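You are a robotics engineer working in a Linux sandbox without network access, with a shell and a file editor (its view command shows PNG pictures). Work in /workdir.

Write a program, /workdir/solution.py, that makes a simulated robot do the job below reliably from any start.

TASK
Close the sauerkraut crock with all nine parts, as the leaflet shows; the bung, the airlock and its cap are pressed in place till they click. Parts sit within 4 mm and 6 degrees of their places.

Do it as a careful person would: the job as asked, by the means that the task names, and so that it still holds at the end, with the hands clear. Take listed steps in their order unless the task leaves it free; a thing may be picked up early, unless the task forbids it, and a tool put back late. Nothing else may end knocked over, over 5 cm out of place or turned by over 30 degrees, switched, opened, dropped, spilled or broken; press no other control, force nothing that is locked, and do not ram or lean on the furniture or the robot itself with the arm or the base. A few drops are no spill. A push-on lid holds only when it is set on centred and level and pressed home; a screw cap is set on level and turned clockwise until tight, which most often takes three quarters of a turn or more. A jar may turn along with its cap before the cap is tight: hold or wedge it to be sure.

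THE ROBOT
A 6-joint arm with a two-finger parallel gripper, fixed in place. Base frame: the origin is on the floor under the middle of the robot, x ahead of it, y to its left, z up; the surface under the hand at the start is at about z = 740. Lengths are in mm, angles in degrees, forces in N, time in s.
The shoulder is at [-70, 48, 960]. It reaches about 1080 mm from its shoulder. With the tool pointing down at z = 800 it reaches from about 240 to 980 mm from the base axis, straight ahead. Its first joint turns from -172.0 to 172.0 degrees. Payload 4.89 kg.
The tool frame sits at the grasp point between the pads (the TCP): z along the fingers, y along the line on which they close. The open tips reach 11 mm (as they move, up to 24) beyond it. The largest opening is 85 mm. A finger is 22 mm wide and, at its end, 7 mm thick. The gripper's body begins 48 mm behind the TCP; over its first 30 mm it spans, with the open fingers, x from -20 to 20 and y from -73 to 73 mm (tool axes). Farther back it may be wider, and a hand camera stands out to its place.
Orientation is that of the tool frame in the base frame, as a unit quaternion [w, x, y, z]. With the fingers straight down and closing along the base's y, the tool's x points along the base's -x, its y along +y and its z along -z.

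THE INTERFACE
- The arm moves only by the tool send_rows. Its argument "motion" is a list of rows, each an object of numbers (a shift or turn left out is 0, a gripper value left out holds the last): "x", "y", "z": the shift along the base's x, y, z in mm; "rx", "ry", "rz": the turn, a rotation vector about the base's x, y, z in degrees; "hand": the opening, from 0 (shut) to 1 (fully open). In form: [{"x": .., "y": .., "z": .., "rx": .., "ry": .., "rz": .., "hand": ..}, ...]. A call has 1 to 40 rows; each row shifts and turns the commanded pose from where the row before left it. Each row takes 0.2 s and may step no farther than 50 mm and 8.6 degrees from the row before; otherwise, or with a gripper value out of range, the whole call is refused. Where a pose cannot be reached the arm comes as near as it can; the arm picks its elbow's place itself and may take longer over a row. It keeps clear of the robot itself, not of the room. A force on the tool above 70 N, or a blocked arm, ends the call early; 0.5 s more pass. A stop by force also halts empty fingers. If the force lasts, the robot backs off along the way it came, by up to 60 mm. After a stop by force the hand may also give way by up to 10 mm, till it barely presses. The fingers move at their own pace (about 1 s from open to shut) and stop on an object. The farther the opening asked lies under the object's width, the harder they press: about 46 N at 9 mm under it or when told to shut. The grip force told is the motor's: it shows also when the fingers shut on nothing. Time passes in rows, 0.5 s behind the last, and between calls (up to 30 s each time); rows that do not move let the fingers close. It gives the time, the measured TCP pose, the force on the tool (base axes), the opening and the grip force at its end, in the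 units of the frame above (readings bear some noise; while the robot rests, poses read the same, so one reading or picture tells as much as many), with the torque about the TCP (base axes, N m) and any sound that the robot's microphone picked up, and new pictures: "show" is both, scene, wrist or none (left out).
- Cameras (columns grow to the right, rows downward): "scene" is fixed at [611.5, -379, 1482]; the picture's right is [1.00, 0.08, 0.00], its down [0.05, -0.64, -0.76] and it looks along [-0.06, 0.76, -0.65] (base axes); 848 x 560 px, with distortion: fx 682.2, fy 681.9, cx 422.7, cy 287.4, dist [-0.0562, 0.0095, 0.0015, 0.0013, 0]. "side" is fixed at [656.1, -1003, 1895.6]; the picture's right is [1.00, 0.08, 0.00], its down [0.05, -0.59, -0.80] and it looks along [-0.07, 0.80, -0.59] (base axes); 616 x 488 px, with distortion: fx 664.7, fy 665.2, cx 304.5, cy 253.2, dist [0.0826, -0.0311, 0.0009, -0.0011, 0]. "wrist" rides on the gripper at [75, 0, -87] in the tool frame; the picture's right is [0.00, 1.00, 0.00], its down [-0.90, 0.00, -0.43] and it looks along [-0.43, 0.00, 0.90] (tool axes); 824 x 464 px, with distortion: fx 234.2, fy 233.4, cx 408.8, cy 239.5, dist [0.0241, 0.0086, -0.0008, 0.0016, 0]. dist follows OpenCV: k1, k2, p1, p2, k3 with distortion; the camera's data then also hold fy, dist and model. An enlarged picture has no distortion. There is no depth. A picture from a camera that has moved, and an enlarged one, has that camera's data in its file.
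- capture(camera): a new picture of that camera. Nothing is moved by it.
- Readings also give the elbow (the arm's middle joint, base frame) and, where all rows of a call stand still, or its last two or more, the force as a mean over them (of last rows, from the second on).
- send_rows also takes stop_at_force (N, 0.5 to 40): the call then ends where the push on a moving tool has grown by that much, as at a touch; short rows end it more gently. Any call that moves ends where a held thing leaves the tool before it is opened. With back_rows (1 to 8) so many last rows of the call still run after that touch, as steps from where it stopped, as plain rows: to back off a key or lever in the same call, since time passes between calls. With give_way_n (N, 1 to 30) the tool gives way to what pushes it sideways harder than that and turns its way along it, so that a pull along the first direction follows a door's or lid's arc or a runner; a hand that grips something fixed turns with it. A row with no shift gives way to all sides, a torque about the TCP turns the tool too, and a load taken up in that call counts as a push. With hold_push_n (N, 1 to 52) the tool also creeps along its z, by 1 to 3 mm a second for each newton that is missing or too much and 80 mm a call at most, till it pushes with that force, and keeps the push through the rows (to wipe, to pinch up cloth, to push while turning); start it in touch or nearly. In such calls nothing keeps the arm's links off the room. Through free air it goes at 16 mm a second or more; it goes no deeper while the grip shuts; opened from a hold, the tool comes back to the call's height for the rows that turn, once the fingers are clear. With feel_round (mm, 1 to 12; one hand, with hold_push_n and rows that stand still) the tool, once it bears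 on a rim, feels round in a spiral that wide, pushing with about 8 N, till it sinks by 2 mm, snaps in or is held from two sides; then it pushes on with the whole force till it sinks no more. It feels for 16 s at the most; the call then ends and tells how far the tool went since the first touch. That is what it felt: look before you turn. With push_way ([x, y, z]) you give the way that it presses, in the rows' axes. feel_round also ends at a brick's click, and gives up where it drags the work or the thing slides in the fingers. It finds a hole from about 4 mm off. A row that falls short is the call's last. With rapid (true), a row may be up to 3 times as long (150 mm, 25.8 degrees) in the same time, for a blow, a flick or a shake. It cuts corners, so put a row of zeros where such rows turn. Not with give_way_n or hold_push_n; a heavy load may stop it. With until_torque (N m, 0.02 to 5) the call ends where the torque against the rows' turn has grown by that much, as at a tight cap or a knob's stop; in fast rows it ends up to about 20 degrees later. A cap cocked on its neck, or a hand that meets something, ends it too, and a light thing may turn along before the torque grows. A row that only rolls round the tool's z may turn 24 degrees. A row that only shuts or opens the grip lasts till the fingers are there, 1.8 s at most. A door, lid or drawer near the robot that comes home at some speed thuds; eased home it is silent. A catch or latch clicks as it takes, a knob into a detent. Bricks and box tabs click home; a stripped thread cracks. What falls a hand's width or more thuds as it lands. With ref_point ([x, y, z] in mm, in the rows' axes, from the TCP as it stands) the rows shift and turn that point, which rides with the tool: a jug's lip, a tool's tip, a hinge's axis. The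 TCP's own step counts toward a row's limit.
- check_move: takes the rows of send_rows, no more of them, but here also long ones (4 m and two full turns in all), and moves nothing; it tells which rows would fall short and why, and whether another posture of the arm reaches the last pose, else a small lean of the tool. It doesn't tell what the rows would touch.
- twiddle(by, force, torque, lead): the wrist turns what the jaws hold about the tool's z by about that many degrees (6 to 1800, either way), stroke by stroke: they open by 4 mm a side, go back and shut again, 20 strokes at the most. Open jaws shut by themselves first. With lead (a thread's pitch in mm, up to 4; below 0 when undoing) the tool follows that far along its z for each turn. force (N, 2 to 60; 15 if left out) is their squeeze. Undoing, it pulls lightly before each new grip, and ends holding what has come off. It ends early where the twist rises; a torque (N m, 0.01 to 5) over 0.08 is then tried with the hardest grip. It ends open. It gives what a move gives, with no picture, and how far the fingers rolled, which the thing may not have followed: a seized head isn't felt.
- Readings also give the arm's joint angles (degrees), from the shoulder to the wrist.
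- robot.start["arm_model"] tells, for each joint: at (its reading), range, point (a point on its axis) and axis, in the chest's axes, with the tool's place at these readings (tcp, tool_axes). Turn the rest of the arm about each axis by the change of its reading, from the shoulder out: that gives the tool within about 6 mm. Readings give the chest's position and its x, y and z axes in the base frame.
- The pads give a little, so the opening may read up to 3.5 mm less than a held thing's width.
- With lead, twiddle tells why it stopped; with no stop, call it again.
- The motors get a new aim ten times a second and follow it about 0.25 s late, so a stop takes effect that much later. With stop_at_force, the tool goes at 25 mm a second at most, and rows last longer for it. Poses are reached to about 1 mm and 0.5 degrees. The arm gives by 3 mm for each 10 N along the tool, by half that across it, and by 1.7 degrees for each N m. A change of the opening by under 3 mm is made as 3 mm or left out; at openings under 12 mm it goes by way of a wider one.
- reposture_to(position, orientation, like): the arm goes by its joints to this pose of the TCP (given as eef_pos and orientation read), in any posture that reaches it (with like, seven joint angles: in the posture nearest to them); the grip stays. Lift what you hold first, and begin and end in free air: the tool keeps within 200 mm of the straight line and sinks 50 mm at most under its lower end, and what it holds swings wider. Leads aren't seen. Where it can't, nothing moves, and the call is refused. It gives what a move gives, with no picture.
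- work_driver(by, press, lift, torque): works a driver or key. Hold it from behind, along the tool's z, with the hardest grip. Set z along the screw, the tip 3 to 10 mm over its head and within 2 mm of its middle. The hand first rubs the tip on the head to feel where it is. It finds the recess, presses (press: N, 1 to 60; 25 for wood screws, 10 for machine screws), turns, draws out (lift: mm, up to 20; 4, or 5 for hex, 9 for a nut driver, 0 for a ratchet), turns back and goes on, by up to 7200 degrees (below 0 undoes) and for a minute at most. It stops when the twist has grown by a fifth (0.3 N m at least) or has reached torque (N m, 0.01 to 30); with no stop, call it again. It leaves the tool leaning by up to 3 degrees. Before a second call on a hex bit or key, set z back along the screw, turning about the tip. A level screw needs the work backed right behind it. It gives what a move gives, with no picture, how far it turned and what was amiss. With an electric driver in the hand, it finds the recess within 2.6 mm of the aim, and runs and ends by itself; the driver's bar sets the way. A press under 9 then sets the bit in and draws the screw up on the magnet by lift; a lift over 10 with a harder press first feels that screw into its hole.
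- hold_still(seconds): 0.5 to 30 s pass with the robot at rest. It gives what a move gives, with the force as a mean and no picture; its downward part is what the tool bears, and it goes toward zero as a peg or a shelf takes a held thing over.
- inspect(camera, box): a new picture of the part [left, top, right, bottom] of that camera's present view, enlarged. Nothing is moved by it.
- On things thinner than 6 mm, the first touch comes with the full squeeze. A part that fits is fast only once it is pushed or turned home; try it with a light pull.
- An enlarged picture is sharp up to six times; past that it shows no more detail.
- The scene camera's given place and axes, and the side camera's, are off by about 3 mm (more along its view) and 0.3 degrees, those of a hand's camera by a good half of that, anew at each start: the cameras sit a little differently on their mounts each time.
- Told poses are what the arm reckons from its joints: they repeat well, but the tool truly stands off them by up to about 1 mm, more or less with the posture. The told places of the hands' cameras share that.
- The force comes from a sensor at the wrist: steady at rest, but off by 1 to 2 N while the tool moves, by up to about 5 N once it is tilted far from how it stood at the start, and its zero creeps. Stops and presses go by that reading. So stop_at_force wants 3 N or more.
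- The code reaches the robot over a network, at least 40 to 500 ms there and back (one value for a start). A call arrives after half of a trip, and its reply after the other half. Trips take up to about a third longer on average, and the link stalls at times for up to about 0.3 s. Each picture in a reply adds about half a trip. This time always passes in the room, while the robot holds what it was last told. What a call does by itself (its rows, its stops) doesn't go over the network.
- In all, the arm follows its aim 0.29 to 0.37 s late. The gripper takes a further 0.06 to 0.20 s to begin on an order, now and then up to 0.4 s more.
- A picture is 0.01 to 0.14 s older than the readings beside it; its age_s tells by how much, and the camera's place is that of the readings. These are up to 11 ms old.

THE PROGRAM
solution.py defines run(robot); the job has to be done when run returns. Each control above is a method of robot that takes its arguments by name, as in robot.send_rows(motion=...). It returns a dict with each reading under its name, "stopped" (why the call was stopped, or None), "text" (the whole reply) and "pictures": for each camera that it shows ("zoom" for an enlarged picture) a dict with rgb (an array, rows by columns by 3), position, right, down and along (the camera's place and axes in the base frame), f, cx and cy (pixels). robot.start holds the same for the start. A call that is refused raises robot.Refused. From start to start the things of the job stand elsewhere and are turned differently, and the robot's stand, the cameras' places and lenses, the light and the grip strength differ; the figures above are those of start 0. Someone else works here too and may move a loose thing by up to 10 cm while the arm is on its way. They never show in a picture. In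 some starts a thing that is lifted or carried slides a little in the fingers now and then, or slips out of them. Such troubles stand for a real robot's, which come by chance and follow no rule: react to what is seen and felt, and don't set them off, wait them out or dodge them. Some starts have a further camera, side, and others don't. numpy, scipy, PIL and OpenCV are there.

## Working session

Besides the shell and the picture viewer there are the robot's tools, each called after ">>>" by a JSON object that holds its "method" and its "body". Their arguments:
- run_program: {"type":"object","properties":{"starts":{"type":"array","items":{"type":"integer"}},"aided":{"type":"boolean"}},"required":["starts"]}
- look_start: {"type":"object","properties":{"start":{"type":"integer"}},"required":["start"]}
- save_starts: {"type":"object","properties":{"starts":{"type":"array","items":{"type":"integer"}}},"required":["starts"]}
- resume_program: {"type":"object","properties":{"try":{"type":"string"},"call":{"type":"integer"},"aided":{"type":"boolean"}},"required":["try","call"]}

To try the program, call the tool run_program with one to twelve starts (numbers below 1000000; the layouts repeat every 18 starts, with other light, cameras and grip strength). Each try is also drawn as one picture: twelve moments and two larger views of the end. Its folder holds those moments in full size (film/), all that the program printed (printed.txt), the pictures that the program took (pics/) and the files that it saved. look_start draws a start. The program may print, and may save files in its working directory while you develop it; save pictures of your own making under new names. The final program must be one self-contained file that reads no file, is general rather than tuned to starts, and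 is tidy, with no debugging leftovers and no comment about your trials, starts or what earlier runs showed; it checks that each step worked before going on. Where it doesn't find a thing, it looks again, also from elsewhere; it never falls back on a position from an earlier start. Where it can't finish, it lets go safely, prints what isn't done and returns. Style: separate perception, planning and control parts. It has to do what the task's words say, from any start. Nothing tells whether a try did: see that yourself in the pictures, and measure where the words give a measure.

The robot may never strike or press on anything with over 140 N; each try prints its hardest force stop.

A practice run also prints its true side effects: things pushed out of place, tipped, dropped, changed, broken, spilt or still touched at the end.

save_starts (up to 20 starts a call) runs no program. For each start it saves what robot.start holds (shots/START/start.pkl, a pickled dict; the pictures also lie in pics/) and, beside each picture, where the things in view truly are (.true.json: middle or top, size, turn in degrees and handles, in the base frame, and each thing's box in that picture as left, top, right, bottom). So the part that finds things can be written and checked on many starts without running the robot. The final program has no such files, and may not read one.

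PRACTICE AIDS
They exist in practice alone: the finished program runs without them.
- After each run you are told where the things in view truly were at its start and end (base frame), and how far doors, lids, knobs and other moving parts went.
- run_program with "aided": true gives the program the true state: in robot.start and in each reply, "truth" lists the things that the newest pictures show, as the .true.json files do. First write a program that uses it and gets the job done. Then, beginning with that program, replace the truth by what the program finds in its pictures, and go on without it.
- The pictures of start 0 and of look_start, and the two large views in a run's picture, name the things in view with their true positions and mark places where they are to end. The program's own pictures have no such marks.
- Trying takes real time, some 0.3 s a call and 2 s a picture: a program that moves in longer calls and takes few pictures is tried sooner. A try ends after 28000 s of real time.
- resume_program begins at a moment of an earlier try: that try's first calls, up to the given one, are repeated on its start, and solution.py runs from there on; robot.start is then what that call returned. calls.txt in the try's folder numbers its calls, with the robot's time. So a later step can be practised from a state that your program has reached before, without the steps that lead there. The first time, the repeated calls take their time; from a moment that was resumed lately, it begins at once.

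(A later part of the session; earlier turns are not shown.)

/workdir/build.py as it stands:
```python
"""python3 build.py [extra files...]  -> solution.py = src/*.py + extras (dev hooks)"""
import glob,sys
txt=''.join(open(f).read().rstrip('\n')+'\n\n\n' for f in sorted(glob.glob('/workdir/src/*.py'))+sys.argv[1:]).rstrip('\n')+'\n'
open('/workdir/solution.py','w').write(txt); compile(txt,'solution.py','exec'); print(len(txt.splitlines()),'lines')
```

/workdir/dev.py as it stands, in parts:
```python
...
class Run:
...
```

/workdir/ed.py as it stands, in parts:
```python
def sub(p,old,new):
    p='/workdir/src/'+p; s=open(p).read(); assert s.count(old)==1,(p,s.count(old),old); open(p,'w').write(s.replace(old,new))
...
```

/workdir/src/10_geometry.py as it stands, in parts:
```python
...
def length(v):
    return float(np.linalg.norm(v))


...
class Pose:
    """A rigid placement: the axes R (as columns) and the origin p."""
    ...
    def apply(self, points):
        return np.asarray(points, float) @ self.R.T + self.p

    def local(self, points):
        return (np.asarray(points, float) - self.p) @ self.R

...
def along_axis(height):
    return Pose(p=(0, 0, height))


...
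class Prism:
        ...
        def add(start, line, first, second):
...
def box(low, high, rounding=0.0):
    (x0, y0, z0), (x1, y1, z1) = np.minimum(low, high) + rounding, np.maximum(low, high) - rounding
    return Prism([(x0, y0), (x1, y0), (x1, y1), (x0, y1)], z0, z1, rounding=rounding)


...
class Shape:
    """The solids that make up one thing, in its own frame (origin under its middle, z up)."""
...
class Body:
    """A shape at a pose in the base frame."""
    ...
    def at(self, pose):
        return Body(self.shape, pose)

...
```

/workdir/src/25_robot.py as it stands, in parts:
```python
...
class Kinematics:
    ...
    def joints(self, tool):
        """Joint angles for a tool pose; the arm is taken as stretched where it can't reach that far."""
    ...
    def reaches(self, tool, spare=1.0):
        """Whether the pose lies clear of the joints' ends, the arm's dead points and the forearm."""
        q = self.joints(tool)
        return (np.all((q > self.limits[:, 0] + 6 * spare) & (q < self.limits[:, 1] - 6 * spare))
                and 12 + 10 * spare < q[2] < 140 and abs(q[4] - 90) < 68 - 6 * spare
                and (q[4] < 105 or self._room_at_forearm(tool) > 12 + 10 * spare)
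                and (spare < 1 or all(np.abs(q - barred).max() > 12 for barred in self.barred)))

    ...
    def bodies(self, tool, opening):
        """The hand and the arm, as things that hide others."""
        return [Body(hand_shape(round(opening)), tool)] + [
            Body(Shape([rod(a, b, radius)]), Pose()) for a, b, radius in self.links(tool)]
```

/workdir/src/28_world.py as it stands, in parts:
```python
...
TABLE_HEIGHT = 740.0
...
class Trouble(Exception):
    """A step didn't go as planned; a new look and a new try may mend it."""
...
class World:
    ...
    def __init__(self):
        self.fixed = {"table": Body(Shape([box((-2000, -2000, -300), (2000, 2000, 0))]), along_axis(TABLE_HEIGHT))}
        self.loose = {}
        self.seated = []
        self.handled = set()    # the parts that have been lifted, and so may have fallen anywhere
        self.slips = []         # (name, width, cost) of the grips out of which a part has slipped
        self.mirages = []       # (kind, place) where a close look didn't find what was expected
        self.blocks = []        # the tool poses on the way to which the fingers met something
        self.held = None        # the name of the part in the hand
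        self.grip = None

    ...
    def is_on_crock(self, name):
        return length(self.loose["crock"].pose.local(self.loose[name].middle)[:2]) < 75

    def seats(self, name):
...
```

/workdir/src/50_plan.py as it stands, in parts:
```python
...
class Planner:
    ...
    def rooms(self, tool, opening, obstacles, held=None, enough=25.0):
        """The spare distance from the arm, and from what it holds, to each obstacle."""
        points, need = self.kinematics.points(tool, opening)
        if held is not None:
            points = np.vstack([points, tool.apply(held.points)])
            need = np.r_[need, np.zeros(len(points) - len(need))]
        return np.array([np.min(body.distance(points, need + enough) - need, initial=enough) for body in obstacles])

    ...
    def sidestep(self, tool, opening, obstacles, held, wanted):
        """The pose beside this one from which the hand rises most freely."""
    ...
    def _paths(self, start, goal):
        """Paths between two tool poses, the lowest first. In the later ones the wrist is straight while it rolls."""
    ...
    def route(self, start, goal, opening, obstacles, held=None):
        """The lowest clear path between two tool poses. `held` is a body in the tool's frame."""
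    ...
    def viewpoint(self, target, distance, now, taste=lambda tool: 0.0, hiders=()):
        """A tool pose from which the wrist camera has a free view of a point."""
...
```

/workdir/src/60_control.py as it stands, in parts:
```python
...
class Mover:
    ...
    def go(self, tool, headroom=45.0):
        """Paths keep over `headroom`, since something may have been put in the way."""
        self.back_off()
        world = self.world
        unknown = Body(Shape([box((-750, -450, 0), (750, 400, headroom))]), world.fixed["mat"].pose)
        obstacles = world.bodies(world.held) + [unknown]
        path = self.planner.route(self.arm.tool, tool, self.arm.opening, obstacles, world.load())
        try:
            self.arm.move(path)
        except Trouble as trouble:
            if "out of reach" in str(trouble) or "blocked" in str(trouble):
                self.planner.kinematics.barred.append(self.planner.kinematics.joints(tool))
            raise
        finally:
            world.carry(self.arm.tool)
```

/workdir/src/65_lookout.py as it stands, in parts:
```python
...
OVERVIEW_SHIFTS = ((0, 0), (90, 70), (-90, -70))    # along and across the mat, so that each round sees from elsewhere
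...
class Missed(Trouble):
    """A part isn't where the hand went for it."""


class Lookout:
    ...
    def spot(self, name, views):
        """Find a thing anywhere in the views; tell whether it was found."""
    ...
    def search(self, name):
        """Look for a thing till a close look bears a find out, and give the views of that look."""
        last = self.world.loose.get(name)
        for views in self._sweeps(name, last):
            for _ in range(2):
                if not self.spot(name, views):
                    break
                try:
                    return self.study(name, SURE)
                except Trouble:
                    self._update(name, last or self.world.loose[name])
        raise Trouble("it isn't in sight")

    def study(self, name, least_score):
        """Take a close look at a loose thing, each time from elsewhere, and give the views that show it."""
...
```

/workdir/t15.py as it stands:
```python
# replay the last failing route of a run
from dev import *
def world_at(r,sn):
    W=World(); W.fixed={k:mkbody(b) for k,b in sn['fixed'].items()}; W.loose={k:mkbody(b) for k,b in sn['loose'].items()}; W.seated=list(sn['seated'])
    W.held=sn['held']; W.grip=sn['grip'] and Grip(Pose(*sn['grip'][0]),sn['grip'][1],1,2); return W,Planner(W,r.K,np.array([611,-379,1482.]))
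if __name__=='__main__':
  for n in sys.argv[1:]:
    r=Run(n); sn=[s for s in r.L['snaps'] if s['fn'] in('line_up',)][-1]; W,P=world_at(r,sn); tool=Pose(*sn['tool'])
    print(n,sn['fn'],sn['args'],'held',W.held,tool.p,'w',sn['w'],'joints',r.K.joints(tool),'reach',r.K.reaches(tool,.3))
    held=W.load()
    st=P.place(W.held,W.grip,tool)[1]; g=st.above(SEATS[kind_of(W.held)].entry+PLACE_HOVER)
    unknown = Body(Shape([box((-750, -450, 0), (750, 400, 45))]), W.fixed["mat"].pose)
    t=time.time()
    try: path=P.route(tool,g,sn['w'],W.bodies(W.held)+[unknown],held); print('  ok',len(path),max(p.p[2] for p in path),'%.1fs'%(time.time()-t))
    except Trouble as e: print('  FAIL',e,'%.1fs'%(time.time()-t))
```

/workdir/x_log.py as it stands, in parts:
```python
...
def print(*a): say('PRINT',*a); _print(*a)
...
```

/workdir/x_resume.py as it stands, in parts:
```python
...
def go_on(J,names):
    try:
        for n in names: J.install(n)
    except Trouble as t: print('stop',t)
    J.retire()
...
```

```bash
cd /workdir; cat src/40_find.py
```

```text
# ======================================================================================
# Perception: finding things by their colours
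# ======================================================================================

@dataclass
class Look:
    """How a thing looks from above: its colour, and the ring or disc that has it at a height over the ground."""
    hue: tuple
    saturation: tuple
    value: tuple
    radii: tuple = (0, 0)
    height: float = 0.0
    heart: tuple = None     # the middle of that patch in the thing's frame, where it isn't the thing's middle
    shear: float = 0.0      # degrees of hue that count for each unit of saturation over that of wood


# The least score of a fit that is believed, of one that needs no second look, and of one that ends a search
SURE, FAIR, CERTAIN = 0.36, 0.45, 0.7
ANY_HUE = (-100, 400)
MAT_COLOUR = np.array([0.77, 1.0, 0.79])
LOOKS = {
    "crock": Look((8, 26), (0.28, 2), (0.2, 0.95), (65, 79), 100),
    "covered crock": Look((8, 26), (0.4, 2), (0.15, 0.88), (0, 76), 120),
    "lid": Look((8, 26), (0.4, 2), (0.15, 0.88), (0, 76), 16),
    "plate": Look(ANY_HUE, (-1, 0.22), (0.55, 2), (0, 60), 6),
    "seal": Look((8, 27), (0.5, 2), (0.45, 2), (66, 73), 8),
    "weight": Look((190, 245), (0.1, 2), (0.12, 2), (0, 42), 16, (0, 35.5, 9)),
    "holder": Look((38, 65), (0.12, 0.6), (0.7, 2), (6, 16), 12),
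    "cap": Look((-15, 13), (0.25, 2), (0.3, 2), (0, 21), 8),
    "bung": Look(ANY_HUE, (-1, 0.3), (-1, 0.5), (0, 15), 14),
    "airlock": Look(ANY_HUE, (-1, 0.19), (0.45, 2), (0, 19), 20, (0, 0, 44)),
    "float": Look((41, 72), (0.25, 2), (0.3, 2), (0, 11), 16, shear=35),
    "cloth": Look((41, 72), (0.25, 2), (0.1, 2), shear=35),
    "glare": Look(ANY_HUE, (-1, 0.2), (0.93, 2)),
    "mat": Look((75, 175), (0.12, 2), (0.12, 2)),
    "paper": Look(ANY_HUE, (-1, 0.26), (0.3, 2)),
}
# The tilts at which things lie
RESTS = {"cap": (0, 22, 180), "bung": (0, 75, 180), "airlock": (0, 90), "float": (0, 90, 180)}
RESTS_AFTER_FALL = {"plate": (20, 40), "weight": (24, 45), "seal": (20, 40), "lid": (20, 40), "airlock": (180,),
                    "cap": (90, 158)}


def likeness(view, kind):
    """For each pixel, from 0 to 1, how well it has that kind's colour."""
    look = LOOKS[kind]
    hue, saturation, value = view.hsv
    result = 1.0
    for channel, (low, high), soft in zip((hue + look.shear * (saturation - 0.4), saturation, value),
                                          (look.hue, look.saturation, look.value), (4, 0.08, 0.1)):
        result = result * np.clip(np.minimum(channel - low, high - channel) / soft + 0.5, 0, 1)
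    return result


def white_balance(views, mat):
    """The gains for red, green and blue that give the mat its true colour in the views of one camera."""
    points = mat.points[mat.normals[:, 2] > 0.9]
    colours = []
    for view in views:
        columns, rows = view.project(points[view.shows(points)])[0].astype(int).T
        colours.append(view.rgb[rows, columns] + 1.0)
    colours = np.vstack(colours)
    colours = colours[(colours.argmax(axis=1) == 1) & (colours[:, 1] > 50) & (colours[:, 1] < 245)]
    return np.float32(MAT_COLOUR / np.median(colours / colours[:, 1:2], axis=0) if len(colours) > 50 else np.ones(3))


def colour_share(views, body, kind, others):
    """How much of what the views show of a body has that kind's colour."""
    found = []
    for view in views:
        facing = np.sum(body.normals * unit(view.pose.p - body.points), axis=1) > 0.3
        points = (body.points + 0.3 * body.normals)[facing]
        columns, rows = view.project(points[view.shows(points, [body, *others])])[0].astype(int).T
        found.append(likeness(view, kind)[rows, columns])
    return float(np.concatenate(found).sum() / max(sum(map(len, found)), 5))


class Chart:
    """A grid of points in space, onto which pictures are laid."""

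    def __init__(self, pose, low, high, step):
        self.pose, self.low, self.step = pose, np.array(low, float), step
        xs, ys = (np.arange(a, b + step / 2, step) for a, b in zip(low, high))
        self.points = pose.apply(np.stack([*np.meshgrid(xs, ys), np.zeros((len(ys), len(xs)))], axis=-1))

    def drape(self, bodies):
        """Lift the points of a level chart onto the tops of the bodies."""
        for body in bodies:
            cells = np.round((self.pose.local(body.points)[:, 1::-1] - self.low[::-1]) / self.step).astype(int)
            inside = np.all((cells >= 0) & (cells < self.points.shape[:2]), axis=1)
            tops = np.zeros(self.points.shape[:2], np.float32)
            np.maximum.at(tops, tuple(cells[inside].T), body.points[inside, 2])
            self.points[..., 2] = np.maximum(self.points[..., 2], ndimage.grey_closing(tops, int(15 / self.step)))
        return self

    def sample(self, view, values):
        pixels = view.project(self.points)[0].astype(np.float32)
        return cv2.remap(values.astype(np.float32), pixels[..., 0], pixels[..., 1], cv2.INTER_LINEAR)

    def seen(self, view, others):
        """1 where the view shows the chart's points, else 0."""
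        some = self.points[2::4, 2::4]
        mask = view.shows(some.reshape(-1, 3), others).reshape(some.shape[:2]).astype(np.float32)
        return cv2.resize(mask, self.points.shape[1::-1], interpolation=cv2.INTER_NEAREST)

    def ring(self, inner, outer):
        reach = np.arange(-int(outer / self.step), int(outer / self.step) + 1) * self.step
        radius = np.hypot(*np.meshgrid(reach, reach))
        kernel = ((radius >= inner) & (radius <= outer)).astype(np.float32)
        return kernel / kernel.sum()


def work_area(mat, step):
    return Chart(mat.pose, (-720, -450), (720, 330), step)


def find_mat(view):
    """The work board, with its y pointing away from the robot, or None."""
    green = likeness(view, "mat")
    best_share, best_pose = 0.4, None
    for yaw in np.arange(0, 360, 2.0):
        chart = Chart(Pose(turn(Z, yaw), (0, 0, TABLE_HEIGHT + MAT_HEIGHT)), (-900, 250), (900, 1200), 8)
        share = cv2.blur(chart.sample(view, green), (int(MAT_LENGTH / 8), int(MAT_WIDTH / 8)),
                         borderType=cv2.BORDER_CONSTANT)
        peak = np.unravel_index(share.argmax(), share.shape)
        if share[peak] > best_share:
            best_share, best_pose = share[peak], Pose(chart.pose.R, chart.points[peak] - MAT_HEIGHT * Z)
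    if best_pose is None:
        return None
    return fit_body([view], Body(SHAPES["mat"], best_pose), (15, 15, 0), 0, 2, ((30, 6, 30), (10, 2.5, 20))).body


def find_leaflet(views, mat):
    """The leaflet, which leans back from the mat's far edge, or None."""
    chart = Chart(mat.pose @ Pose(turn(X, 90 - LEAFLET_LEAN), (0, MAT_WIDTH / 2 + 10, 0)), (-700, 10), (700, 280), 5)
    seen = [chart.seen(view, ()) for view in views]
    paper = sum(chart.sample(view, likeness(view, "paper")) * mask for view, mask in zip(views, seen))
    share = np.sum(paper / np.maximum(sum(seen), 1), axis=0) / np.maximum(np.sum(sum(seen) > 0, axis=0), 10)
    share = ndimage.uniform_filter1d(share, int(LEAFLET_WIDTH / chart.step), mode="constant")
    if share.max() < 0.25:
        return None
    sheet = Body(SHAPES["sheet"], chart.pose @ Pose(p=(-700 + chart.step * share.argmax(), 0, 0)))
    sheet = fit_body(views, sheet, (20, 3, 3), (1.5, 0), 0, ((45, 5, 60), (10, 2.5, 20))).body
    return Body(SHAPES["leaflet"], Pose(mat.pose.R, sheet.pose.p))


def find_cloth(views, world):
    """Cloth that has the float's colour, or None."""
    chart = work_area(world.fixed["mat"], 3)
    chart.points[..., 2] += 15
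    seen = [chart.seen(view, world.hiders("cloth")) for view in views]
    share = sum(chart.sample(view, likeness(view, "cloth")) * mask for view, mask in zip(views, seen))
    footprint = cv2.GaussianBlur(share / np.maximum(sum(seen), 1), (0, 0), 2) > 0.4
    footprint = ndimage.binary_opening(ndimage.binary_fill_holes(footprint), chart.ring(0, 21) > 0)
    if not footprint.any():
        return None
    return Body(Shape([Heap(footprint, chart.low, chart.step, 80)], round_about_z=False), chart.pose)


def spots(views, kind, world, others, grounds):
    """Points on the ground where that kind of thing seems to be, the likeliest first."""
    name = "covered crock" if kind == "crock" and "lid" in world.seated else kind
    look = LOOKS[name]
    chart = work_area(world.fixed["mat"], 3).drape(grounds)
    chart.points[..., 2] += look.height
    inner, outer = look.radii
    own = chart.ring(inner, outer)
    around = chart.ring(outer + 9, outer + 24) if inner < 20 else chart.ring(0, inner - 25)
    colour, cover = 0.0, 0.0
    for view in views:
        seen = chart.seen(view, others)
        if look.hue != ANY_HUE:
            seen = seen * (1 - chart.sample(view, likeness(view, "glare")))
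        colour, cover = colour + chart.sample(view, likeness(view, name)) * seen, cover + seen
    response = ((cv2.filter2D(colour, -1, own) - 1.2 * cv2.filter2D(colour, -1, around))
                / (cv2.filter2D(cover, -1, own) + 0.4 * len(views) ** 0.5))
    found, least = [], 0.04
    while len(found) < 10 and response.max() > least:
        point = chart.points[np.unravel_index(response.argmax(), response.shape)]
        if inner > 20 or all(other.distance(point[None])[0] > min(outer / 2, 8) or other in grounds
                             for other in others):
            found.append(point - look.height * Z)
            least = max(least, 0.2 * response.max())
        response[np.linalg.norm(chart.points - point, axis=2) < 1.5 * SHAPES[kind].radius] = 0
    return found


def attitudes(kind, has_fallen):
    """The ways in which that kind of thing may come to rest."""
    tilts = RESTS.get(kind, (0,)) + (RESTS_AFTER_FALL.get(kind, ()) if has_fallen else ())
    found = []
    for tilt in tilts:
        ways = (0,) if tilt % 180 == 0 else range(0, 360, 24 if 60 < tilt < 120 else 60)
        yaws = range(0, 360, 30 if tilt else 20) if kind == "weight" else (0,)
        found += [turn(heading(way), tilt) @ turn(Z, yaw) for way in ways for yaw in yaws]
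    return found


def heart(kind):
    return np.array(LOOKS[kind].heart or SHAPES[kind].middle, float)


def grounded(body, height):
    return body.at(body.pose.shifted((height - body.points[:, 2].min()) * Z))


def guesses_at(point, kind, world, is_ground=False):
    """How a thing may lie whose heart is at a point, or over a point of the ground."""
    shape = SHAPES[kind] if kind != "crock" else world.shell("bowl").shape if world.seated else SHAPES["bowl"]
    guesses = [Body(shape, Pose(axes, point - axes @ heart(kind)))
               for axes in attitudes(kind, world.may_have_fallen(kind))]
    return [grounded(body, point[2]) for body in guesses] if is_ground else guesses


def guesses_leaning(views, kind, world, others):
    """How a part may lean against the crock; those poses in which the views show its colour best."""
    crock, guesses = world.loose["crock"], []
    for way, tilt in itertools.product(range(0, 360, 12), range(35, 80, 10)):
        body = Body(SHAPES[kind], Pose(turn(heading(way + 90), tilt), crock.middle + 190 * heading(way)))
        body = grounded(body, world.ground(crock.middle + 150 * heading(way)))
        for _ in range(3):
            body = body.at(body.pose.shifted(-heading(way) * crock.distance(body.points[::3], 200).min()))
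        guesses.append(body)
    return sorted(guesses, key=lambda guess: -colour_share(views, guess, kind, others))[:12]


def end_for_end(body, kind):
    return body.at(body.pose @ Pose(turn(Y, 180), 2 * heart(kind)[2] * Z))


def right_way_round(views, fit, kind, stages, others, margin=0.0):
    """A fit, or that of the same thing end for end if the pictures bear that out better."""
    if kind not in ("airlock", "float", "cap"):
        return fit
    reverse = fit_body(views, end_for_end(fit.body, kind), 2, 3, 0, stages, others)
    return reverse if reverse.evidence > fit.evidence + margin and reverse.score > SURE else fit


def distinct(fits):
    """The fits, the best first, without those that only repeat a better one."""
    found = []
    for fit in sorted(fits, key=lambda fit: -fit.score):
        if all(length(fit.body.middle - other.body.middle) > 3
               or angle_between(fit.body.pose.axis, other.body.pose.axis) > 7 for other in found):
            found.append(fit)
    return found


def recognise(views, kind, guesses, others, stages):
    """The best fit that comes of the guesses. The first guess is always followed up."""
    spin = 10 if kind == "weight" else 0
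    reach = float(np.clip(guesses[0].shape.radius / 3.5, 9, 20))
    tries = [fit_body(views, body, reach / 2, 8, spin, ((reach, reach / 6, 24), (reach / 2, reach / 9, 8)), others)
             for body in guesses]
    best = max((fit_body(views, fit.body, 3, 5, spin / 2, stages, others)
                for fit in tries[:1] + distinct(tries[1:])[:5]), key=lambda fit: fit.score)
    if kind == "crock":
        handles = max((fit_body(views, Body(SHAPES["handles"], best.body.pose @ Pose(turn(Z, yaw))), 0.5, 0.2, 5,
                                COARSE, [best.body, *others]) for yaw in range(0, 180, 10)), key=lambda fit: fit.score)
        yaw = bearing(best.body.pose.R.T @ handles.body.pose.R[:, 0])
        best.body = Body(SHAPES["crock"], best.body.pose @ Pose(turn(Z, yaw)))
    return right_way_round(views, best, kind, stages, others)


def right_side_up(views, fit, guesses, others, stages):
    """The fit of a weight, or one upside down if the views show no handle on top of it."""
    slab, handle = (Body(Shape([solid], round_about_z=False), fit.body.pose) for solid in fit.body.shape.solids)
    if fit.body.tilt > 90 or fit_body(views, handle, 0.3, 0.3, 0.3, FINE[:1], [slab, *others]).score > SURE:
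        return fit
    guesses = [end_for_end(body, "weight") for body in (fit.body, *guesses)]
    inverted = recognise(views, "weight", guesses, others, stages)
    return inverted if inverted.score > 0.9 * fit.score else fit


def is_credible(fit, views, kind, others):
    """Whether a fit is good, or fair and of the right colour, and doesn't lie where something else does."""
    inner = fit.body.points - 3 * fit.body.normals
    if fit.score < SURE or any(np.mean(other.distance(inner, 0) < -1) > 0.3 for other in others):
        return False
    return fit.score > 0.56 or colour_share(views, fit.body, kind, others) > (0.05 if kind == "crock" else 0.15)


def exposure(fit, others):
    """The largest share of a fitted body that one of its views shows."""
    return max([view.shows(fit.body.points[::3], others).mean() for view in fit.scores], default=0.0)


def find(views, kind, world, others, perches):
    """The best fit of that kind of thing on the table, the mat or one of the `perches`, or None."""

    def hovering(body, point):
        lowest = body.points[:, 2].min()
        return lowest - np.clip(lowest, TABLE_HEIGHT - 4, max(point[2], TABLE_HEIGHT + MAT_HEIGHT) + 8)

    def merit(fit, point):
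        doubts = sum(length(fit.body.middle - place) < 20 for other, place in world.mirages if other == kind)
        trust = ((1 if len(fit.scores) > 1 else 0.7) * min(1, 0.2 + 1.2 * exposure(fit, others))
                 * min(1, 0.7 + 2 * colour_share(views, fit.body, kind, others)))
        return fit.score * trust - abs(hovering(fit.body, point)) / 40 - 0.2 * doubts

    def places():
        mat = world.fixed["mat"]
        yield from spots(views, kind, world, others, [mat])
        if perches:
            yield from (point for point in spots(views, kind, world, others, [mat, *perches])
                        if point[2] > mat.middle[2] + 25)

    def candidates():
        for point in places():
            fit = recognise(views, kind, guesses_at(point, kind, world, is_ground=True), others, ROUGH)
            yield fit, point
            if fit.score > SURE and hovering(fit.body, point):
                # Seen well from one side only: slide it along that line of sight onto the ground.
                sight = fit.body.middle - max(fit.scores, key=fit.scores.get).pose.p
                rise = world.ground(fit.body.middle) - fit.body.points[:, 2].min()
                slid = fit.body.pose.apply(heart(kind)) + sight * rise / sight[2]
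                yield recognise(views, kind, guesses_at(slid, kind, world), others, ROUGH), point
        if kind in ("plate", "seal", "lid") and world.may_have_fallen(kind):
            guesses = guesses_leaning(views, kind, world, others)
            yield recognise(views, kind, guesses, others, ROUGH), world.loose["crock"].pose.p

    best, best_merit = None, 0.0
    for fit, point in candidates():
        if fit.score > best_merit and merit(fit, point) > best_merit and is_credible(fit, views, kind, others):
            best, best_merit = fit, merit(fit, point)
            if best_merit > CERTAIN:
                break
    return best
```

```bash
cd /workdir; export OMP_NUM_THREADS=1; cat > t26.py <<'E'
from t15 import *
r=Run('036_start40')
for k,sn in enumerate([s for s in r.L['snaps'] if s['fn']=='overviews'][:2]):
    W,P=world_at(r,sn); tool=Pose(*sn['tool']); K=r.K
    print('start',tool.p,'joints',K.joints(tool),K.reaches(tool),K.reaches(tool,.3))
    mat=W.fixed['mat'].pose@Pose(p=(*OVERVIEW_SHIFTS[k],0))
    stops = sorted((-330, -110, 110, 330), reverse=bool(mat.local(tool.p)[0] > 0))
    g=P.viewpoint(mat.apply((stops[0], -55, 0)), 480, tool, lambda tool: 9 * (1 - abs(tool.R[:, 1] @ mat.R[:, 0])))
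    print('goal',g.p,K.joints(g))
    unknown = Body(Shape([box((-750, -450, 0), (750, 400, 290))]), W.fixed["mat"].pose)
    names=[*W.fixed,*W.loose,'unknown']; obs=W.bodies()+[unknown]
    first=P.sidestep(tool,85,obs,None,9); print('first',first.p)
    wanted=2.0
    ends=[(p.p,P.rooms(p,85,obs)) for p in (first,g)]
    print(dict(zip(names,np.round(ends[0][1])))); print(dict(zip(names,np.round(ends[1][1]))))
    for i,path in enumerate(P._paths(first,g)):
        if i%8: continue
        for j,pose in enumerate(path):
            need=np.min([rooms-2+0.12*length(pose.p-end) for end,rooms in ends],axis=0)
            rm=P.rooms(pose,85,obs); bad=rm<np.minimum(need,wanted)
            if bad.any() or not K.reaches(pose,.03):
                print(i,j,len(path),pose.p,[(n,round(a),round(b)) for n,a,b,c in zip(names,rm,need,bad) if c],K.reaches(pose,.03)); break
E
python3 t26.py
```

```text
start [502.5 425.9 830.9] joints [ 43.02  46.31  73.43  85.66 120.89  22.74] True True
goal [ 272.46  554.   1116.04] [55.99 11.75 80.87 92.62 90.   10.99]
first [502.5 425.9 830.9]
{'table': np.float64(25.0), 'mat': np.float64(25.0), 'leaflet': np.float64(25.0), 'crock': np.float64(25.0), 'lid': np.float64(25.0), 'plate': np.float64(25.0), 'seal': np.float64(25.0), 'cap': np.float64(25.0), 'bung': np.float64(25.0), 'weight 1': np.float64(25.0), 'weight 2': np.float64(25.0), 'airlock': np.float64(25.0), 'holder': np.float64(25.0), 'float': np.float64(25.0), 'unknown': np.float64(-153.0)}
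{'table': np.float64(25.0), 'mat': np.float64(25.0), 'leaflet': np.float64(25.0), 'crock': np.float64(25.0), 'lid': np.float64(25.0), 'plate': np.float64(25.0), 'seal': np.float64(25.0), 'cap': np.float64(25.0), 'bung': np.float64(25.0), 'weight 1': np.float64(25.0), 'weight 2': np.float64(25.0), 'airlock': np.float64(25.0), 'holder': np.float64(25.0), 'float': np.float64(25.0), 'unknown': np.float64(25.0)}
0 0 19 [502.5  425.9  866.21] [('unknown', -152, -150)] True
8 0 19 [502.5  425.9  866.21] [('unknown', -152, -150)] True
16 0 19 [502.5  425.9  866.21] [('unknown', -152, -150)] True
24 0 21 [502.5 425.9 868.4] [('unknown', -152, -150)] True
32 0 39 [502.5  425.9  866.21] [('unknown', -152, -150)] True
40 0 39 [502.5  425.9  866.21] [('unknown', -152, -150)] True
48 0 39 [502.5  425.9  866.21] [('unknown', -152, -150)] True
56 0 41 [502.5 425.9 868.4] [('unknown', -152, -150)] True
start [249.5 250.  836.5] joints [ 39.2   17.35 120.2   94.63 104.3  104.8 ] True True
goal [ 385.56  539.6  1116.04] [46.64 16.96 74.26 91.22 90.    1.64]
first [249.5 250.  836.5]
{'table': np.float64(25.0), 'mat': np.float64(25.0), 'leaflet': np.float64(25.0), 'crock': np.float64(25.0), 'lid': np.float64(25.0), 'plate': np.float64(25.0), 'seal': np.float64(25.0), 'cap': np.float64(25.0), 'bung': np.float64(25.0), 'weight 1': np.float64(25.0), 'weight 2': np.float64(25.0), 'airlock': np.float64(25.0), 'holder': np.float64(25.0), 'float': np.float64(25.0), 'unknown': np.float64(-153.0)}
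{'table': np.float64(25.0), 'mat': np.float64(25.0), 'leaflet': np.float64(25.0), 'crock': np.float64(25.0), 'lid': np.float64(25.0), 'plate': np.float64(25.0), 'seal': np.float64(25.0), 'cap': np.float64(25.0), 'bung': np.float64(25.0), 'weight 1': np.float64(25.0), 'weight 2': np.float64(25.0), 'airlock': np.float64(25.0), 'holder': np.float64(25.0), 'float': np.float64(25.0), 'unknown': np.float64(25.0)}
0 0 23 [249.5  250.   873.89] [('unknown', -152, -150)] True
8 0 23 [249.5  250.   873.89] [('unknown', -152, -150)] True
16 0 25 [249.5  250.   869.83] [('unknown', -153, -151)] True
24 0 27 [249.5 250.  874. ] [('unknown', -152, -150)] True
32 0 49 [249.5  250.   873.89] [('unknown', -152, -150)] True
40 0 49 [249.5  250.   873.89] [('unknown', -152, -150)] True
48 0 51 [249.5  250.   869.83] [('unknown', -153, -151)] True
56 0 53 [249.5 250.  874. ] [('unknown', -152, -150)] True
```

```bash
cd /workdir; export OMP_NUM_THREADS=1; grep -n "class Shape" -A42 src/10_geometry.py | head -70; grep -n "class Body" -A48 src/10_geometry.py; cat ed.py; grep -n "is_on_crock" src/*.py
```

```text
297:class Shape:
298-    """The solids that make up one thing, in its own frame (origin under its middle, z up)."""
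299-
300-    def __init__(self, solids, round_about_z=True):
301-        self.solids = solids
302-        self.is_round = round_about_z
303-        points = np.vstack([solid.hull() for solid in solids])
304-        self.middle = (points.min(axis=0) + points.max(axis=0)) / 2
305-        self.size = np.ptp(points, axis=0)
306-        self.radius = float(np.linalg.norm(points - self.middle, axis=1).max())
307-        self.height = float(points[:, 2].max())
308-
309-    def edges(self, eye, step):
310-        points, tangents, outward, weight = (
311-            np.concatenate(column) for column in zip(*(solid.edges(eye, step) for solid in self.solids)))
312-        seen = ~self.hides(eye, points + 0.12 * outward)
313-        return points[seen], tangents[seen], outward[seen], weight[seen]
314-
315-    def hides(self, eye, points):
316-        return np.any([solid.hides(eye, points) for solid in self.solids], axis=0)
317-
318-    def distance(self, points):
319-        return np.min([solid.distance(points) for solid in self.solids], axis=0)
320-
321-    @functools.cached_property
322-    def skin(self):
323-        """Points spread over the surface, and their outward normals."""
324-        pieces = [solid.surface(np.clip(self.radius / 6, 4, 11)) for solid in self.solids]
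325-        return tuple(np.vstack(column) for column in zip(*pieces))
326-
327-
328-class Squashed(Shape):
329-    """A soft shape, pressed to a share of its width along its y."""
330-
331-    def __init__(self, shape, share):
332-        super().__init__(shape.solids)
333-        self.whole, self.scale = shape, np.array([1, share, 1])
334-
335-    def edges(self, eye, step):
336-        points, tangents, outward, weight = self.whole.edges(eye / self.scale, step)
337-        return points * self.scale, unit(tangents * self.scale), outward, weight
338-
339-    def hides(self, eye, points):
363:class Body:
364-    """A shape at a pose in the base frame."""
365-    shape: Shape
366-    pose: Pose
367-
368-    @property
369-    def middle(self):
370-        return self.pose.apply(self.shape.middle)
371-
372-    @property
373-    def tilt(self):
374-        return angle_between(self.pose.axis, Z)
375-
376-    @property
377-    def points(self):
378-        return self.pose.apply(self.shape.skin[0])
379-
380-    @property
381-    def normals(self):
382-        return self.shape.skin[1] @ self.pose.R.T
383-
384-    def at(self, pose):
385-        return Body(self.shape, pose)
386-
387-    def hides(self, eye, points):
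388-        ray = unit(points - eye)
389-        offset = self.middle - eye
390-        near = offset @ offset - (ray @ offset) ** 2 < self.shape.radius ** 2
391-        hidden = np.zeros(len(points), bool)
392-        if near.any():
393-            hidden[near] = self.shape.hides(self.pose.local(eye), self.pose.local(points[near]))
394-        return hidden
395-
396-    def distance(self, points, within=60.0):
397-        """Distance of points from the body; exact where it is under `within`."""
398-        local = self.pose.local(points)
399-        gap = np.max(np.abs(local - self.shape.middle) - self.shape.size / 2 - 3, axis=1)
400-        near = gap < within
401-        if near.any():
402-            gap[near] = self.shape.distance(local[near])
403-        return gap
404-
405-
def sub(p,old,new):
    p='/workdir/src/'+p; s=open(p).read(); assert s.count(old)==1,(p,s.count(old),old); open(p,'w').write(s.replace(old,new))
def cut(p,a,b,new):
    p='/workdir/src/'+p; s=open(p).read(); assert s.count(a)==1,(p,s.count(a),a); i=s.index(a); j=s.index(b,i) if b else len(s); open(p,'w').write(s[:i]+new+s[j:])
src/28_world.py:111:    def is_on_crock(self, name):
src/50_plan.py:236:        under = ["table", "mat"] + (self.world.members("crock") if self.world.is_on_crock(name) else [])
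src/70_handler.py:53:        if not world.is_on_crock(name):     # rise on a slant where something overhangs it
src/80_job.py:90:        return is_lost or isinstance(trouble, Missed) and not self.world.is_on_crock(name)
```

```bash
cd /workdir; export OMP_NUM_THREADS=1; python3 - <<'E'
from ed import *
sub('28_world.py','box((-2000, -2000, -300), (2000, 2000, 0))','box((-2000, -2000, -999), (2000, 2000, 0))')
sub('60_control.py','''        unknown = Body(Shape([box((-750, -450, 0), (750, 400, headroom))]), world.fixed["mat"].pose)
        obstacles = world.bodies(world.held) + [unknown]
''','''        obstacles = world.bodies(world.held) + [world.fixed["table"].at(along_axis(TABLE_HEIGHT + headroom))]
''')
sub('28_world.py','''        return length(self.loose["crock"].pose.local(self.loose[name].middle)[:2]) < 75
''','''        return name in self.loose and length(self.loose["crock"].pose.local(self.loose[name].middle)[:2]) < 75
''')
sub('65_lookout.py','''            for _ in range(2):
                if not self.spot(name, views):''','''            for _ in range(3):
                if not self.spot(name, views):''')
sub('65_lookout.py','''        raise Trouble("it isn't in sight")

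    def study(''','''        raise Missed("it isn't in sight")

    def study(''')
sub('65_lookout.py','''"""A part isn't where the hand went for it."""''','''"""A part isn't where it was thought to be."""''')
E
sed -i 's/unknown = Body(Shape(\[box((-750, -450, 0), (750, 400, 290))\]), W.fixed\["mat"\].pose)/unknown=World().fixed["table"].at(along_axis(TABLE_HEIGHT+290))/' t26.py
cat >> t26.py <<'E'
    print('route',len(P.route(tool,g,85,obs)))
E
python3 t26.py | grep -v "^{"
for r in 37 38 45 51; do echo == $r; grep -n "INJECT\|TROUBLE\|^install" runs/034_start$r/log.txt | cut -c1-150 | tail -22; done
```

```text
start [502.5 425.9 830.9] joints [ 43.02  46.31  73.43  85.66 120.89  22.74] True True
goal [ 272.46  554.   1116.04] [55.99 11.75 80.87 92.62 90.   10.99]
first [502.5 425.9 830.9]
route 19
start [249.5 250.  836.5] joints [ 39.2   17.35 120.2   94.63 104.3  104.8 ] True True
goal [ 385.56  539.6  1116.04] [46.64 16.96 74.26 91.22 90.    1.64]
first [249.5 250.  836.5]
route 23
== 37
52:install plate [call 23, cpu 57]
73:INJECT plate 8 10
74:TROUBLE in line_up let go
103:install weight 1 [call 64, cpu 72]
125:INJECT weight 1 8 13
126:TROUBLE in line_up let go
171:install weight 2 [call 108, cpu 86]
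191:INJECT weight 2 15 38
192:TROUBLE in line_up let go
205:TROUBLE in study it isn't where it was
214:TROUBLE in study it isn't where it was
224:TROUBLE in study it isn't where it was
234:TROUBLE in study it isn't where it was
262:TROUBLE in set_down stopped in row 32: the arm was blocked (forearm on something outside); the commanded pose is now the measured one
267:TROUBLE in line_up it can't be put home as it is held
272:TROUBLE in set_down stopped in row 4: the arm was blocked (forearm on something outside); the commanded pose is now the measured one
277:TROUBLE in line_up it can't be put home as it is held
282:TROUBLE in set_down stopped in row 4: the arm was blocked (forearm on something outside); the commanded pose is now the measured one
287:TROUBLE in line_up it can't be put home as it is held
292:TROUBLE in set_down stopped in row 3: the arm was blocked (forearm on something outside); the commanded pose is now the measured one
294:TROUBLE in install gave up on the weight 2
299:TROUBLE in set_down stopped in row 3: the arm was blocked (forearm on something outside); the commanded pose is now the measured one
== 38
457:TROUBLE in line_up let go
558:install airlock [call 359, cpu 194]
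579:INJECT airlock 17 28
580:TROUBLE in line_up let go
592:TROUBLE in study it isn't where it was
600:TROUBLE in study it isn't where it was
615:TROUBLE in study it isn't where it was
623:TROUBLE in study it isn't where it was
632:TROUBLE in study it isn't where it was
640:TROUBLE in study it isn't where it was
649:TROUBLE in study it isn't where it was
657:TROUBLE in study it isn't where it was
666:TROUBLE in study it isn't where it was
674:TROUBLE in study it isn't where it was
683:TROUBLE in study it isn't where it was
691:TROUBLE in study it isn't where it was
706:TROUBLE in study it isn't where it was
714:TROUBLE in study it isn't where it was
729:TROUBLE in study it isn't where it was
737:TROUBLE in study it isn't where it was
746:TROUBLE in study it isn't where it was
748:TROUBLE in install gave up on the airlock
== 45
674:install float [call 434, cpu 141]
695:INJECT float 12 19
696:TROUBLE in line_up let go
725:INJECT float 7 13
726:TROUBLE in line_up let go
754:INJECT crock float [-29.6 -50.1   0. ]
760:TROUBLE in see_at_seat the crock isn't where it was
767:TROUBLE in study it isn't where it was
802:install cap [call 512, cpu 163]
822:INJECT cap 6 14
823:TROUBLE in line_up let go
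850:INJECT cap 10 35
851:TROUBLE in line_up let go
891:TROUBLE in put it doesn't go in
914:TROUBLE in put it doesn't go in
937:TROUBLE in put it doesn't go in
961:TROUBLE in put it doesn't go in
984:TROUBLE in put it doesn't go in
1008:TROUBLE in put it doesn't go in
1028:TROUBLE in put it doesn't go in
1050:TROUBLE in put it doesn't go in
1052:TROUBLE in install gave up on the cap
== 51
267:TROUBLE in take stopped in row 3: the held thing left the tool; the commanded pose is now the measured one
299:INJECT weight 2 23 28
300:TROUBLE in line_up let go
349:install weight 1 [call 223, cpu 138]
366:install seal [call 230, cpu 145]
389:INJECT seal 5 14
390:TROUBLE in line_up let go
432:install lid [call 273, cpu 153]
452:INJECT lid 2 13
453:TROUBLE in line_up let go
477:INJECT crock lid [ 28.  -25.9   0. ]
483:TROUBLE in see_at_seat the crock isn't where it was
490:TROUBLE in study it isn't where it was
501:TROUBLE in study_crock the crock isn't where it was
510:TROUBLE in study_crock the crock isn't where it was
519:TROUBLE in study_crock the crock isn't where it was
528:TROUBLE in study_crock the crock isn't where it was
537:TROUBLE in study_crock the crock isn't where it was
546:TROUBLE in study_crock the crock isn't where it was
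555:TROUBLE in study_crock the crock isn't where it was
564:TROUBLE in study_crock the crock isn't where it was
566:TROUBLE in install gave up on the lid
```

```bash
cd /workdir; sed -n 578,590p runs/034_start38/log.txt | cut -c1-200; echo; sed -n 474,503p runs/034_start51/log.txt | cut -c1-200; echo; sed -n 850,892p runs/034_start45/log.txt | cut -c1-200
```

```text
   #372 t858.0 rows 23 [-123.1  154.6  150.2]   -> [466.6 508.5 989.2] F [ 1.1 -0.1  1.7] w 65.20 0.00  
INJECT airlock 17 28
TROUBLE in line_up let go
PRINT airlock: let go
recover airlock let go [call 372, cpu 200]
   #373 t859.7 rows 2 [0. 0. 0.] hand 85.0  -> [466.7 508.5 989.2] F [0.9 0.  1.7] w 85.10 0.10  
fetch airlock [call 373, cpu 200]
search airlock [call 373, cpu 200]
   #374 t865.4 rows 21 [-1.2 16.2 81.6]   -> [ 465.9  524.8 1071. ] F [-0.1  0.3  0.2] w 85.10 0.00  
spot airlock [call 376, cpu 201]
  fit111 find airlock v [139, 140] 0.75 [0.75] mid [ -7.5 411.  757.4] tilt 86.5 yaw 38.6 
study airlock [call 376, cpu 207]
   #377 t877.9 rows 20 [-457.   -75.2 -214. ]   -> [  8.3 450.1 856. ] F [0.4 0.4 1.7] w 85.10 0.10  

   #300 t568.2 rows 3 [0. 0. 0.] hand 34.0  -> [787.8 539.3 795.4] F [-0.1 -0.5  0.4] w 43.20 44.70  
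   #301 t569.9 rows 4 [ 0.2  0.  18. ]   -> [788.4 539.3 813.5] F [ 0.5  0.  -5.3] w 43.20 43.90  
   #302 t571.6 rows 5 [ 0.2  0.  42.1]   -> [789.2 539.4 854.8] F [ 0.1 -0.1 -5.7] w 43.20 43.90  
INJECT crock lid [ 28.  -25.9   0. ]
put lid [call 302, cpu 159]
line_up lid [call 302, cpu 159]
   #303 t575.0 rows 13 [-202.6   60.7   77.1]   -> [586.5 600.2 932.1] F [ 0.4 -0.1 -6. ] w 43.20 44.40  
see_at_seat lid [call 303, cpu 160]
  fit89 fit_body other v [105, 106] 0.10 [0.1] mid [586.4 603.7 807.1] tilt 0.9 yaw 135.5 moved [-0.3  1.1 -0.2] 0.2deg
TROUBLE in see_at_seat the crock isn't where it was
PRINT lid: the crock isn't where it was
recover lid the crock isn't where it was [call 305, cpu 160]
study_crock [call 305, cpu 160]
study crock [call 305, cpu 160]
   #306 t579.0 rows 13 [ -5.6 -48.1 147.9]   -> [ 580.7  552.4 1079.6] F [ 0.2 -0.1 -6. ] w 43.20 44.30  
  fit90 recognise crock v [107, 108] 0.40 [0.28, 0.5] mid [565.7 623.8 795.8] tilt 0.8 yaw 134.1 
TROUBLE in study it isn't where it was
PRINT crock: it isn't where it was; looking again
search crock [call 308, cpu 161]
   #309 t583.7 rows 13 [-90.8  70.3 -24.2]   -> [ 490.9  622.8 1056. ] F [ 0.7 -0.3 -6. ] w 43.20 43.70  
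spot crock [call 311, cpu 161]
  fit91 find crock v [109, 110] 0.79 [0.79] mid [560.6 627.9 801. ] tilt 0.1 yaw 135.9 
study crock [call 311, cpu 164]
   #312 t590.5 rows 15 [75.5 26.9 25.2]   -> [ 567.2  649.6 1081.1] F [-0.2  0.  -5.5] w 43.20 43.60  
  fit92 recognise crock v [111, 112] 0.55 [0.55] mid [561.8 627.4 800.2] tilt 0.4 yaw -45.0 
   #315 t598.4 rows 28 [-233.5 -153.9 -125. ]   -> [332.2 495.7 957.1] F [ 0.8 -2.3 -6.7] w 42.80 43.50  
  fit93 fit_body other v [111, 112, 113] 0.28 [0.01, 0.55] mid [561.3 627.9 804.2] tilt 0.4 yaw 135.4 moved [-0.4  0.6  0.2] 0.3deg
TROUBLE in study_crock the crock isn't where it was
PRINT lid: the crock isn't where it was
recover lid the crock isn't where it was [call 316, cpu 166]

INJECT cap 10 35
TROUBLE in line_up let go
PRINT cap: let go
recover cap let go [call 542, cpu 188]
   #543 t1172.5 rows 2 [0. 0. 0.] hand 85.0  -> [ 704.2  357.2 1004.7] F [ 0.4 -0.1  0.2] w 84.80 0.00  
fetch cap [call 543, cpu 188]
search cap [call 543, cpu 188]
   #544 t1176.1 rows 12 [-32.9  15.7  66.1]   -> [ 671.4  372.1 1071.1] F [ 0.4  0.3 -0.7] w 84.80 0.10  
spot cap [call 546, cpu 189]
  fit154 find cap v [176, 177] 0.85 [0.89, 0.82] mid [685.  339.8 754.5] tilt 1.7 yaw -0.0 
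study cap [call 546, cpu 190]
   #547 t1182.4 rows 12 [  47.   -67.  -219.8]   -> [718.  305.3 850.9] F [ 1.4 -0.2 -0.4] w 84.80 0.10  
  fit155 recognise cap v [178, 179] 0.84 [0.94, 0.67] mid [686.4 338.1 757.8] tilt 0.9 yaw 0.8 
transfer cap [call 549, cpu 192]
   grip pitch 35 w 43 p [10.   0.  26.1] lean 34 open 61
take cap [call 549, cpu 208]
   #550 t1204.6 rows 11 [-26.   25.5 -12.8]   -> [692.2 331.1 838.7] F [ 1.6 -0.2 -0.2] w 84.80 0.00  
confirm cap [call 550, cpu 208]
  fit156 fit_body cap v [178, 179, 180, 181] 0.87 [0.93, 0.67, 0.95] mid [686.3 338.1 758. ] tilt 1.9 yaw 0.9 moved [-0.1  0.1  0.2] 2.5deg
   #553 t1207.6 rows 2 [0. 0. 0.] hand 61.0  -> [692.2 331.1 838.7] F [ 1.8 -0.3 -0.2] w 60.80 0.10  
   #554 t1209.3 rows 3 [  0.6  -0.8 -20.9]   -> [693.  330.2 817.4] F [ 1.9 -0.5  0.6] w 60.80 0.00  
   #555 t1212.3 rows 10 [  0.4   0.  -39.5]  {'stop_at_force': 6} -> [692.8 330.5 777.6] F [ 1.7 -0.1  0.6] w 60.80 0.10  
   #556 t1213.9 rows 3 [ 0.5 -0.2  0.2]   -> [692.8 330.5 777.6] F [ 1.8 -0.2  0.6] w 60.80 0.10  
   #557 t1215.5 rows 3 [ 0.5 -0.2  0.2]   -> [694.1 329.7 777.7] F [ 1.  -0.3  0.2] w 60.80 0.00  
   #558 t1217.2 rows 3 [-0.5  0.4  0.1]   -> [693.8 330.7 777.6] F [ 1.  -0.2 -0. ] w 60.80 0.10  
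   #559 t1219.4 rows 3 [0. 0. 0.] hand 37.0  -> [693.9 330.7 777.8] F [ 1.1 -0.1  0.2] w 42.80 30.00  
   #560 t1221.3 rows 4 [-0.4 -4.5 17.4]   -> [693.3 326.  795.7] F [ 1.6 -0.1  0. ] w 42.80 30.10  
   #561 t1223.3 rows 5 [ -0.8 -10.7  42.1]   -> [692.  315.1 837.8] F [ 1.5 -0.4  0.1] w 42.80 29.70  
put cap [call 561, cpu 209]
line_up cap [call 561, cpu 209]
   #562 t1235.5 rows 39 [-52.1 117.5 166.3]   -> [ 641.4  432.2 1004.1] F [-1.4  0.7 -0.8] w 42.80 30.50  
see_at_seat cap [call 562, cpu 212]
  fit157 fit_body other v [182, 183] 0.79 [0.92, 0.68] mid [637.6 424.2 851.8] tilt 0.3 yaw 40.5 moved [-0.2  1.6 -0.2] 0.1deg
  fit158 fit_body airlock v [182, 183] 0.91 [0.91] mid [637.9 424.7 918.4] tilt 0.7 yaw -4.9 moved [-0.1  0.3  0.5] 0.8deg
  fit159 fit_body cap v [182, 183] 0.77 [0.9, 0.63] mid [639.5 422.8 983.7] tilt 1.2 yaw 81.1 moved [-0.3  0.5 -0.3] 1.2deg
   #565 t1238.7 rows 4 [ -0.8   1.2 -17.3]   -> [640.5 433.1 986.8] F [-1.1  0.4 -1.1] w 42.80 30.60  
   #566 t1241.7 rows 22 [ -0.1   0.5 -21.5]  {'stop_at_force': 4} -> [640.7 433.  979.6] F [-2.   0.2 -0.6] w 42.80 30.00 TOUCH 
   #567 t1243.3 rows 3 [-0.1  0.  -2.3]   -> [640.7 433.  979.5] F [-2. -0.  3.] w 42.80 30.10  
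   #568 t1245.0 rows 3 [-0.1 -0.  -1. ]   -> [640.8 433.1 979.4] F [-2.1 -0.2  5.5] w 42.80 30.10  
   #569 t1246.6 rows 3 [-0.1 -0.1  2.8]   -> [639.7 433.  979.8] F [-1.3  0.6  0.4] w 42.80 30.10  
   #570 t1248.2 rows 3 [-0.  0.  1.]   -> [639.9 432.9 980.7] F [-1.8  0.8 -0.6] w 42.80 29.90  
TROUBLE in put it doesn't go in
PRINT cap: it doesn't go in
```

```bash
cd /workdir; sed -n 228,263p runs/034_start37/log.txt | cut -c1-170; grep -n "#305\|#304\|#303" runs/034_start51/log.txt | cut -c1-80; sed -n 300,308p runs/034_start51/calls.txt | cut -c1-120
```

```text
fetch weight 2 [call 139, cpu 138]
study weight 2 [call 139, cpu 138]
   #140 t328.8 rows 13 [ 13.  -11.7   0.8]   -> [540.5 524.1 958. ] F [ 0.   0.6 -0.1] w 85.20 0.00  
  fit54 recognise weight v [69, 70] 0.43 [0.59, 0.12] mid [554.  545.3 838.8] tilt 3.2 yaw -44.2 
  fit55 fit_body other v [69, 70] 0.30 [0.49, 0.14] mid [551.7 542.6 845.5] tilt 3.2 yaw -44.1 moved [-0.  0.  0.] 0.1deg
  fit56 recognise weight v [69, 70] 0.80 [0.7, 0.91] mid [546.7 550.6 812.9] tilt 179.3 yaw 136.2 
TROUBLE in study it isn't where it was
PRINT weight 2: it isn't where it was; looking again
search weight 2 [call 142, cpu 152]
   #143 t345.8 rows 11 [ 33.7   4.2 112.8]   -> [ 574.4  528.4 1071. ] F [-0.8 -0.1 -0.1] w 85.20 0.00  
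spot weight 2 [call 145, cpu 152]
  fit57 find weight v [71, 72] 0.91 [0.91] mid [290.4 527.3 776. ] tilt 9.2 yaw -89.3 
study weight 2 [call 145, cpu 163]
   #146 t361.5 rows 16 [-295.7   19.  -189.4]   -> [278.6 546.8 881. ] F [-0.2  0.5  0. ] w 85.20 0.00  
  fit58 recognise weight v [73, 74] 0.59 [0.54, 0.64] mid [298.4 529.1 771.3] tilt 0.7 yaw -90.8 
  fit59 fit_body other v [73, 74] 0.01 [0.01, 0.0] mid [295.2 529.2 778.2] tilt 0.7 yaw -90.8 moved [ 0. -0. -0.] 0.0deg
  fit60 recognise weight v [73, 74] 0.68 [0.64, 0.72] mid [297.7 528.9 755.4] tilt 176.8 yaw 89.3 
transfer weight 2 [call 148, cpu 175]
lay_out weight 2 [call 148, cpu 175]
transfer weight 2 [call 148, cpu 175]
   grip pitch 125 w 51 p [13.1 35.5 -6.1] lean 55 open 69
take weight 2 [call 148, cpu 185]
   #149 t387.4 rows 14 [ 23.9  -4.7 -42.7]   -> [302.9 542.4 839.2] F [-0.2 -1.1 -0.1] w 85.20 0.00  
confirm weight 2 [call 149, cpu 185]
  fit61 fit_body weight v [73, 74, 75, 76] 0.65 [0.58, 0.71, 0.55, 0.79] mid [297.8 528.5 754.8] tilt 177.5 yaw 89.4 moved [ 0.1 -0.4 -0.6] 0.8deg
   #152 t389.7 rows 2 [0. 0. 0.] hand 69.0  -> [302.9 542.4 839.3] F [-0.2 -0.9 -0.6] w 69.30 0.10  
   #153 t391.2 rows 3 [ -1.7  -0.7 -21.5]   -> [300.8 541.6 817.3] F [ 0.1 -1.6 -0.2] w 69.30 0.00  
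   #154 t394.0 rows 10 [ -1.9   0.1 -39.4]  {'stop_at_force': 6} -> [298.9 541.6 778.8] F [-0.5 -1.3 -0.1] w 69.30 0.20  
   #155 t395.5 rows 3 [ 0.   0.1 -0.7]   -> [299.  541.2 777.5] F [-0.3 -1.2 -0.1] w 69.30 0.10  
   #156 t397.6 rows 3 [0. 0. 0.] hand 41.0  -> [299.  541.3 777.6] F [-0.5 -1.2  0.2] w 51.30 44.80  
   #157 t399.2 rows 4 [ 1.   0.1 18. ]   -> [299.4 541.8 796. ] F [-0.3 -1.2 -2.5] w 51.30 45.40  
   #158 t401.1 rows 5 [ 2.9 -0.2 41.8]   -> [302.6 541.6 837.6] F [-0.3 -1.4 -2.6] w 51.30 45.10  
set_down [call 158, cpu 185]
   #159 t409.0 rows 33 [ 261.8 -179.8   18.7]   -> [564.8 361.6 865.9] F [-6.8  0.9 -0.4] w 51.30 44.30 stopped in row 32: the arm was blocked (forearm on something outsi
TROUBLE in set_down stopped in row 32: the arm was blocked (forearm on something outside); the commanded pose is now the measured one
PRINT weight 2: stopped in row 32: the arm was blocked (forearm on something outside); the commanded pose is now the measured one
480:   #303 t575.0 rows 13 [-202.6   60.7   77.1]   -> [586.5 600.2 932.1] F [ 0
300 568.2 s send_rows
301 569.9 s send_rows
302 571.6 s send_rows
303 575.0 s send_rows
304 575.1 s inspect
305 575.2 s inspect
306 579.0 s send_rows
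307 579.1 s inspect
308 579.2 s inspect
```

```bash
cd /workdir; cat > x_e.py <<'E'
CASES={859.7:('034_start38',373,'airlock'),575.2:('034_start51',305,'lid'),1172.5:('034_start45',543,'cap'),328.8:('034_start37',140,'weight 2')}
_resumed=resumed
def resumed(robot):
    global RESUME
    RESUME=CASES[min(CASES,key=lambda t:abs(t-robot.start['time']))]
    return _resumed(robot)
def experiment(J):
    n=RESUME[2]; J.world.handled.add(n)
    go_on(J,[n])
E
python3 build.py x_log.py x_resume.py x_e.py
```

```text
2503 lines
```

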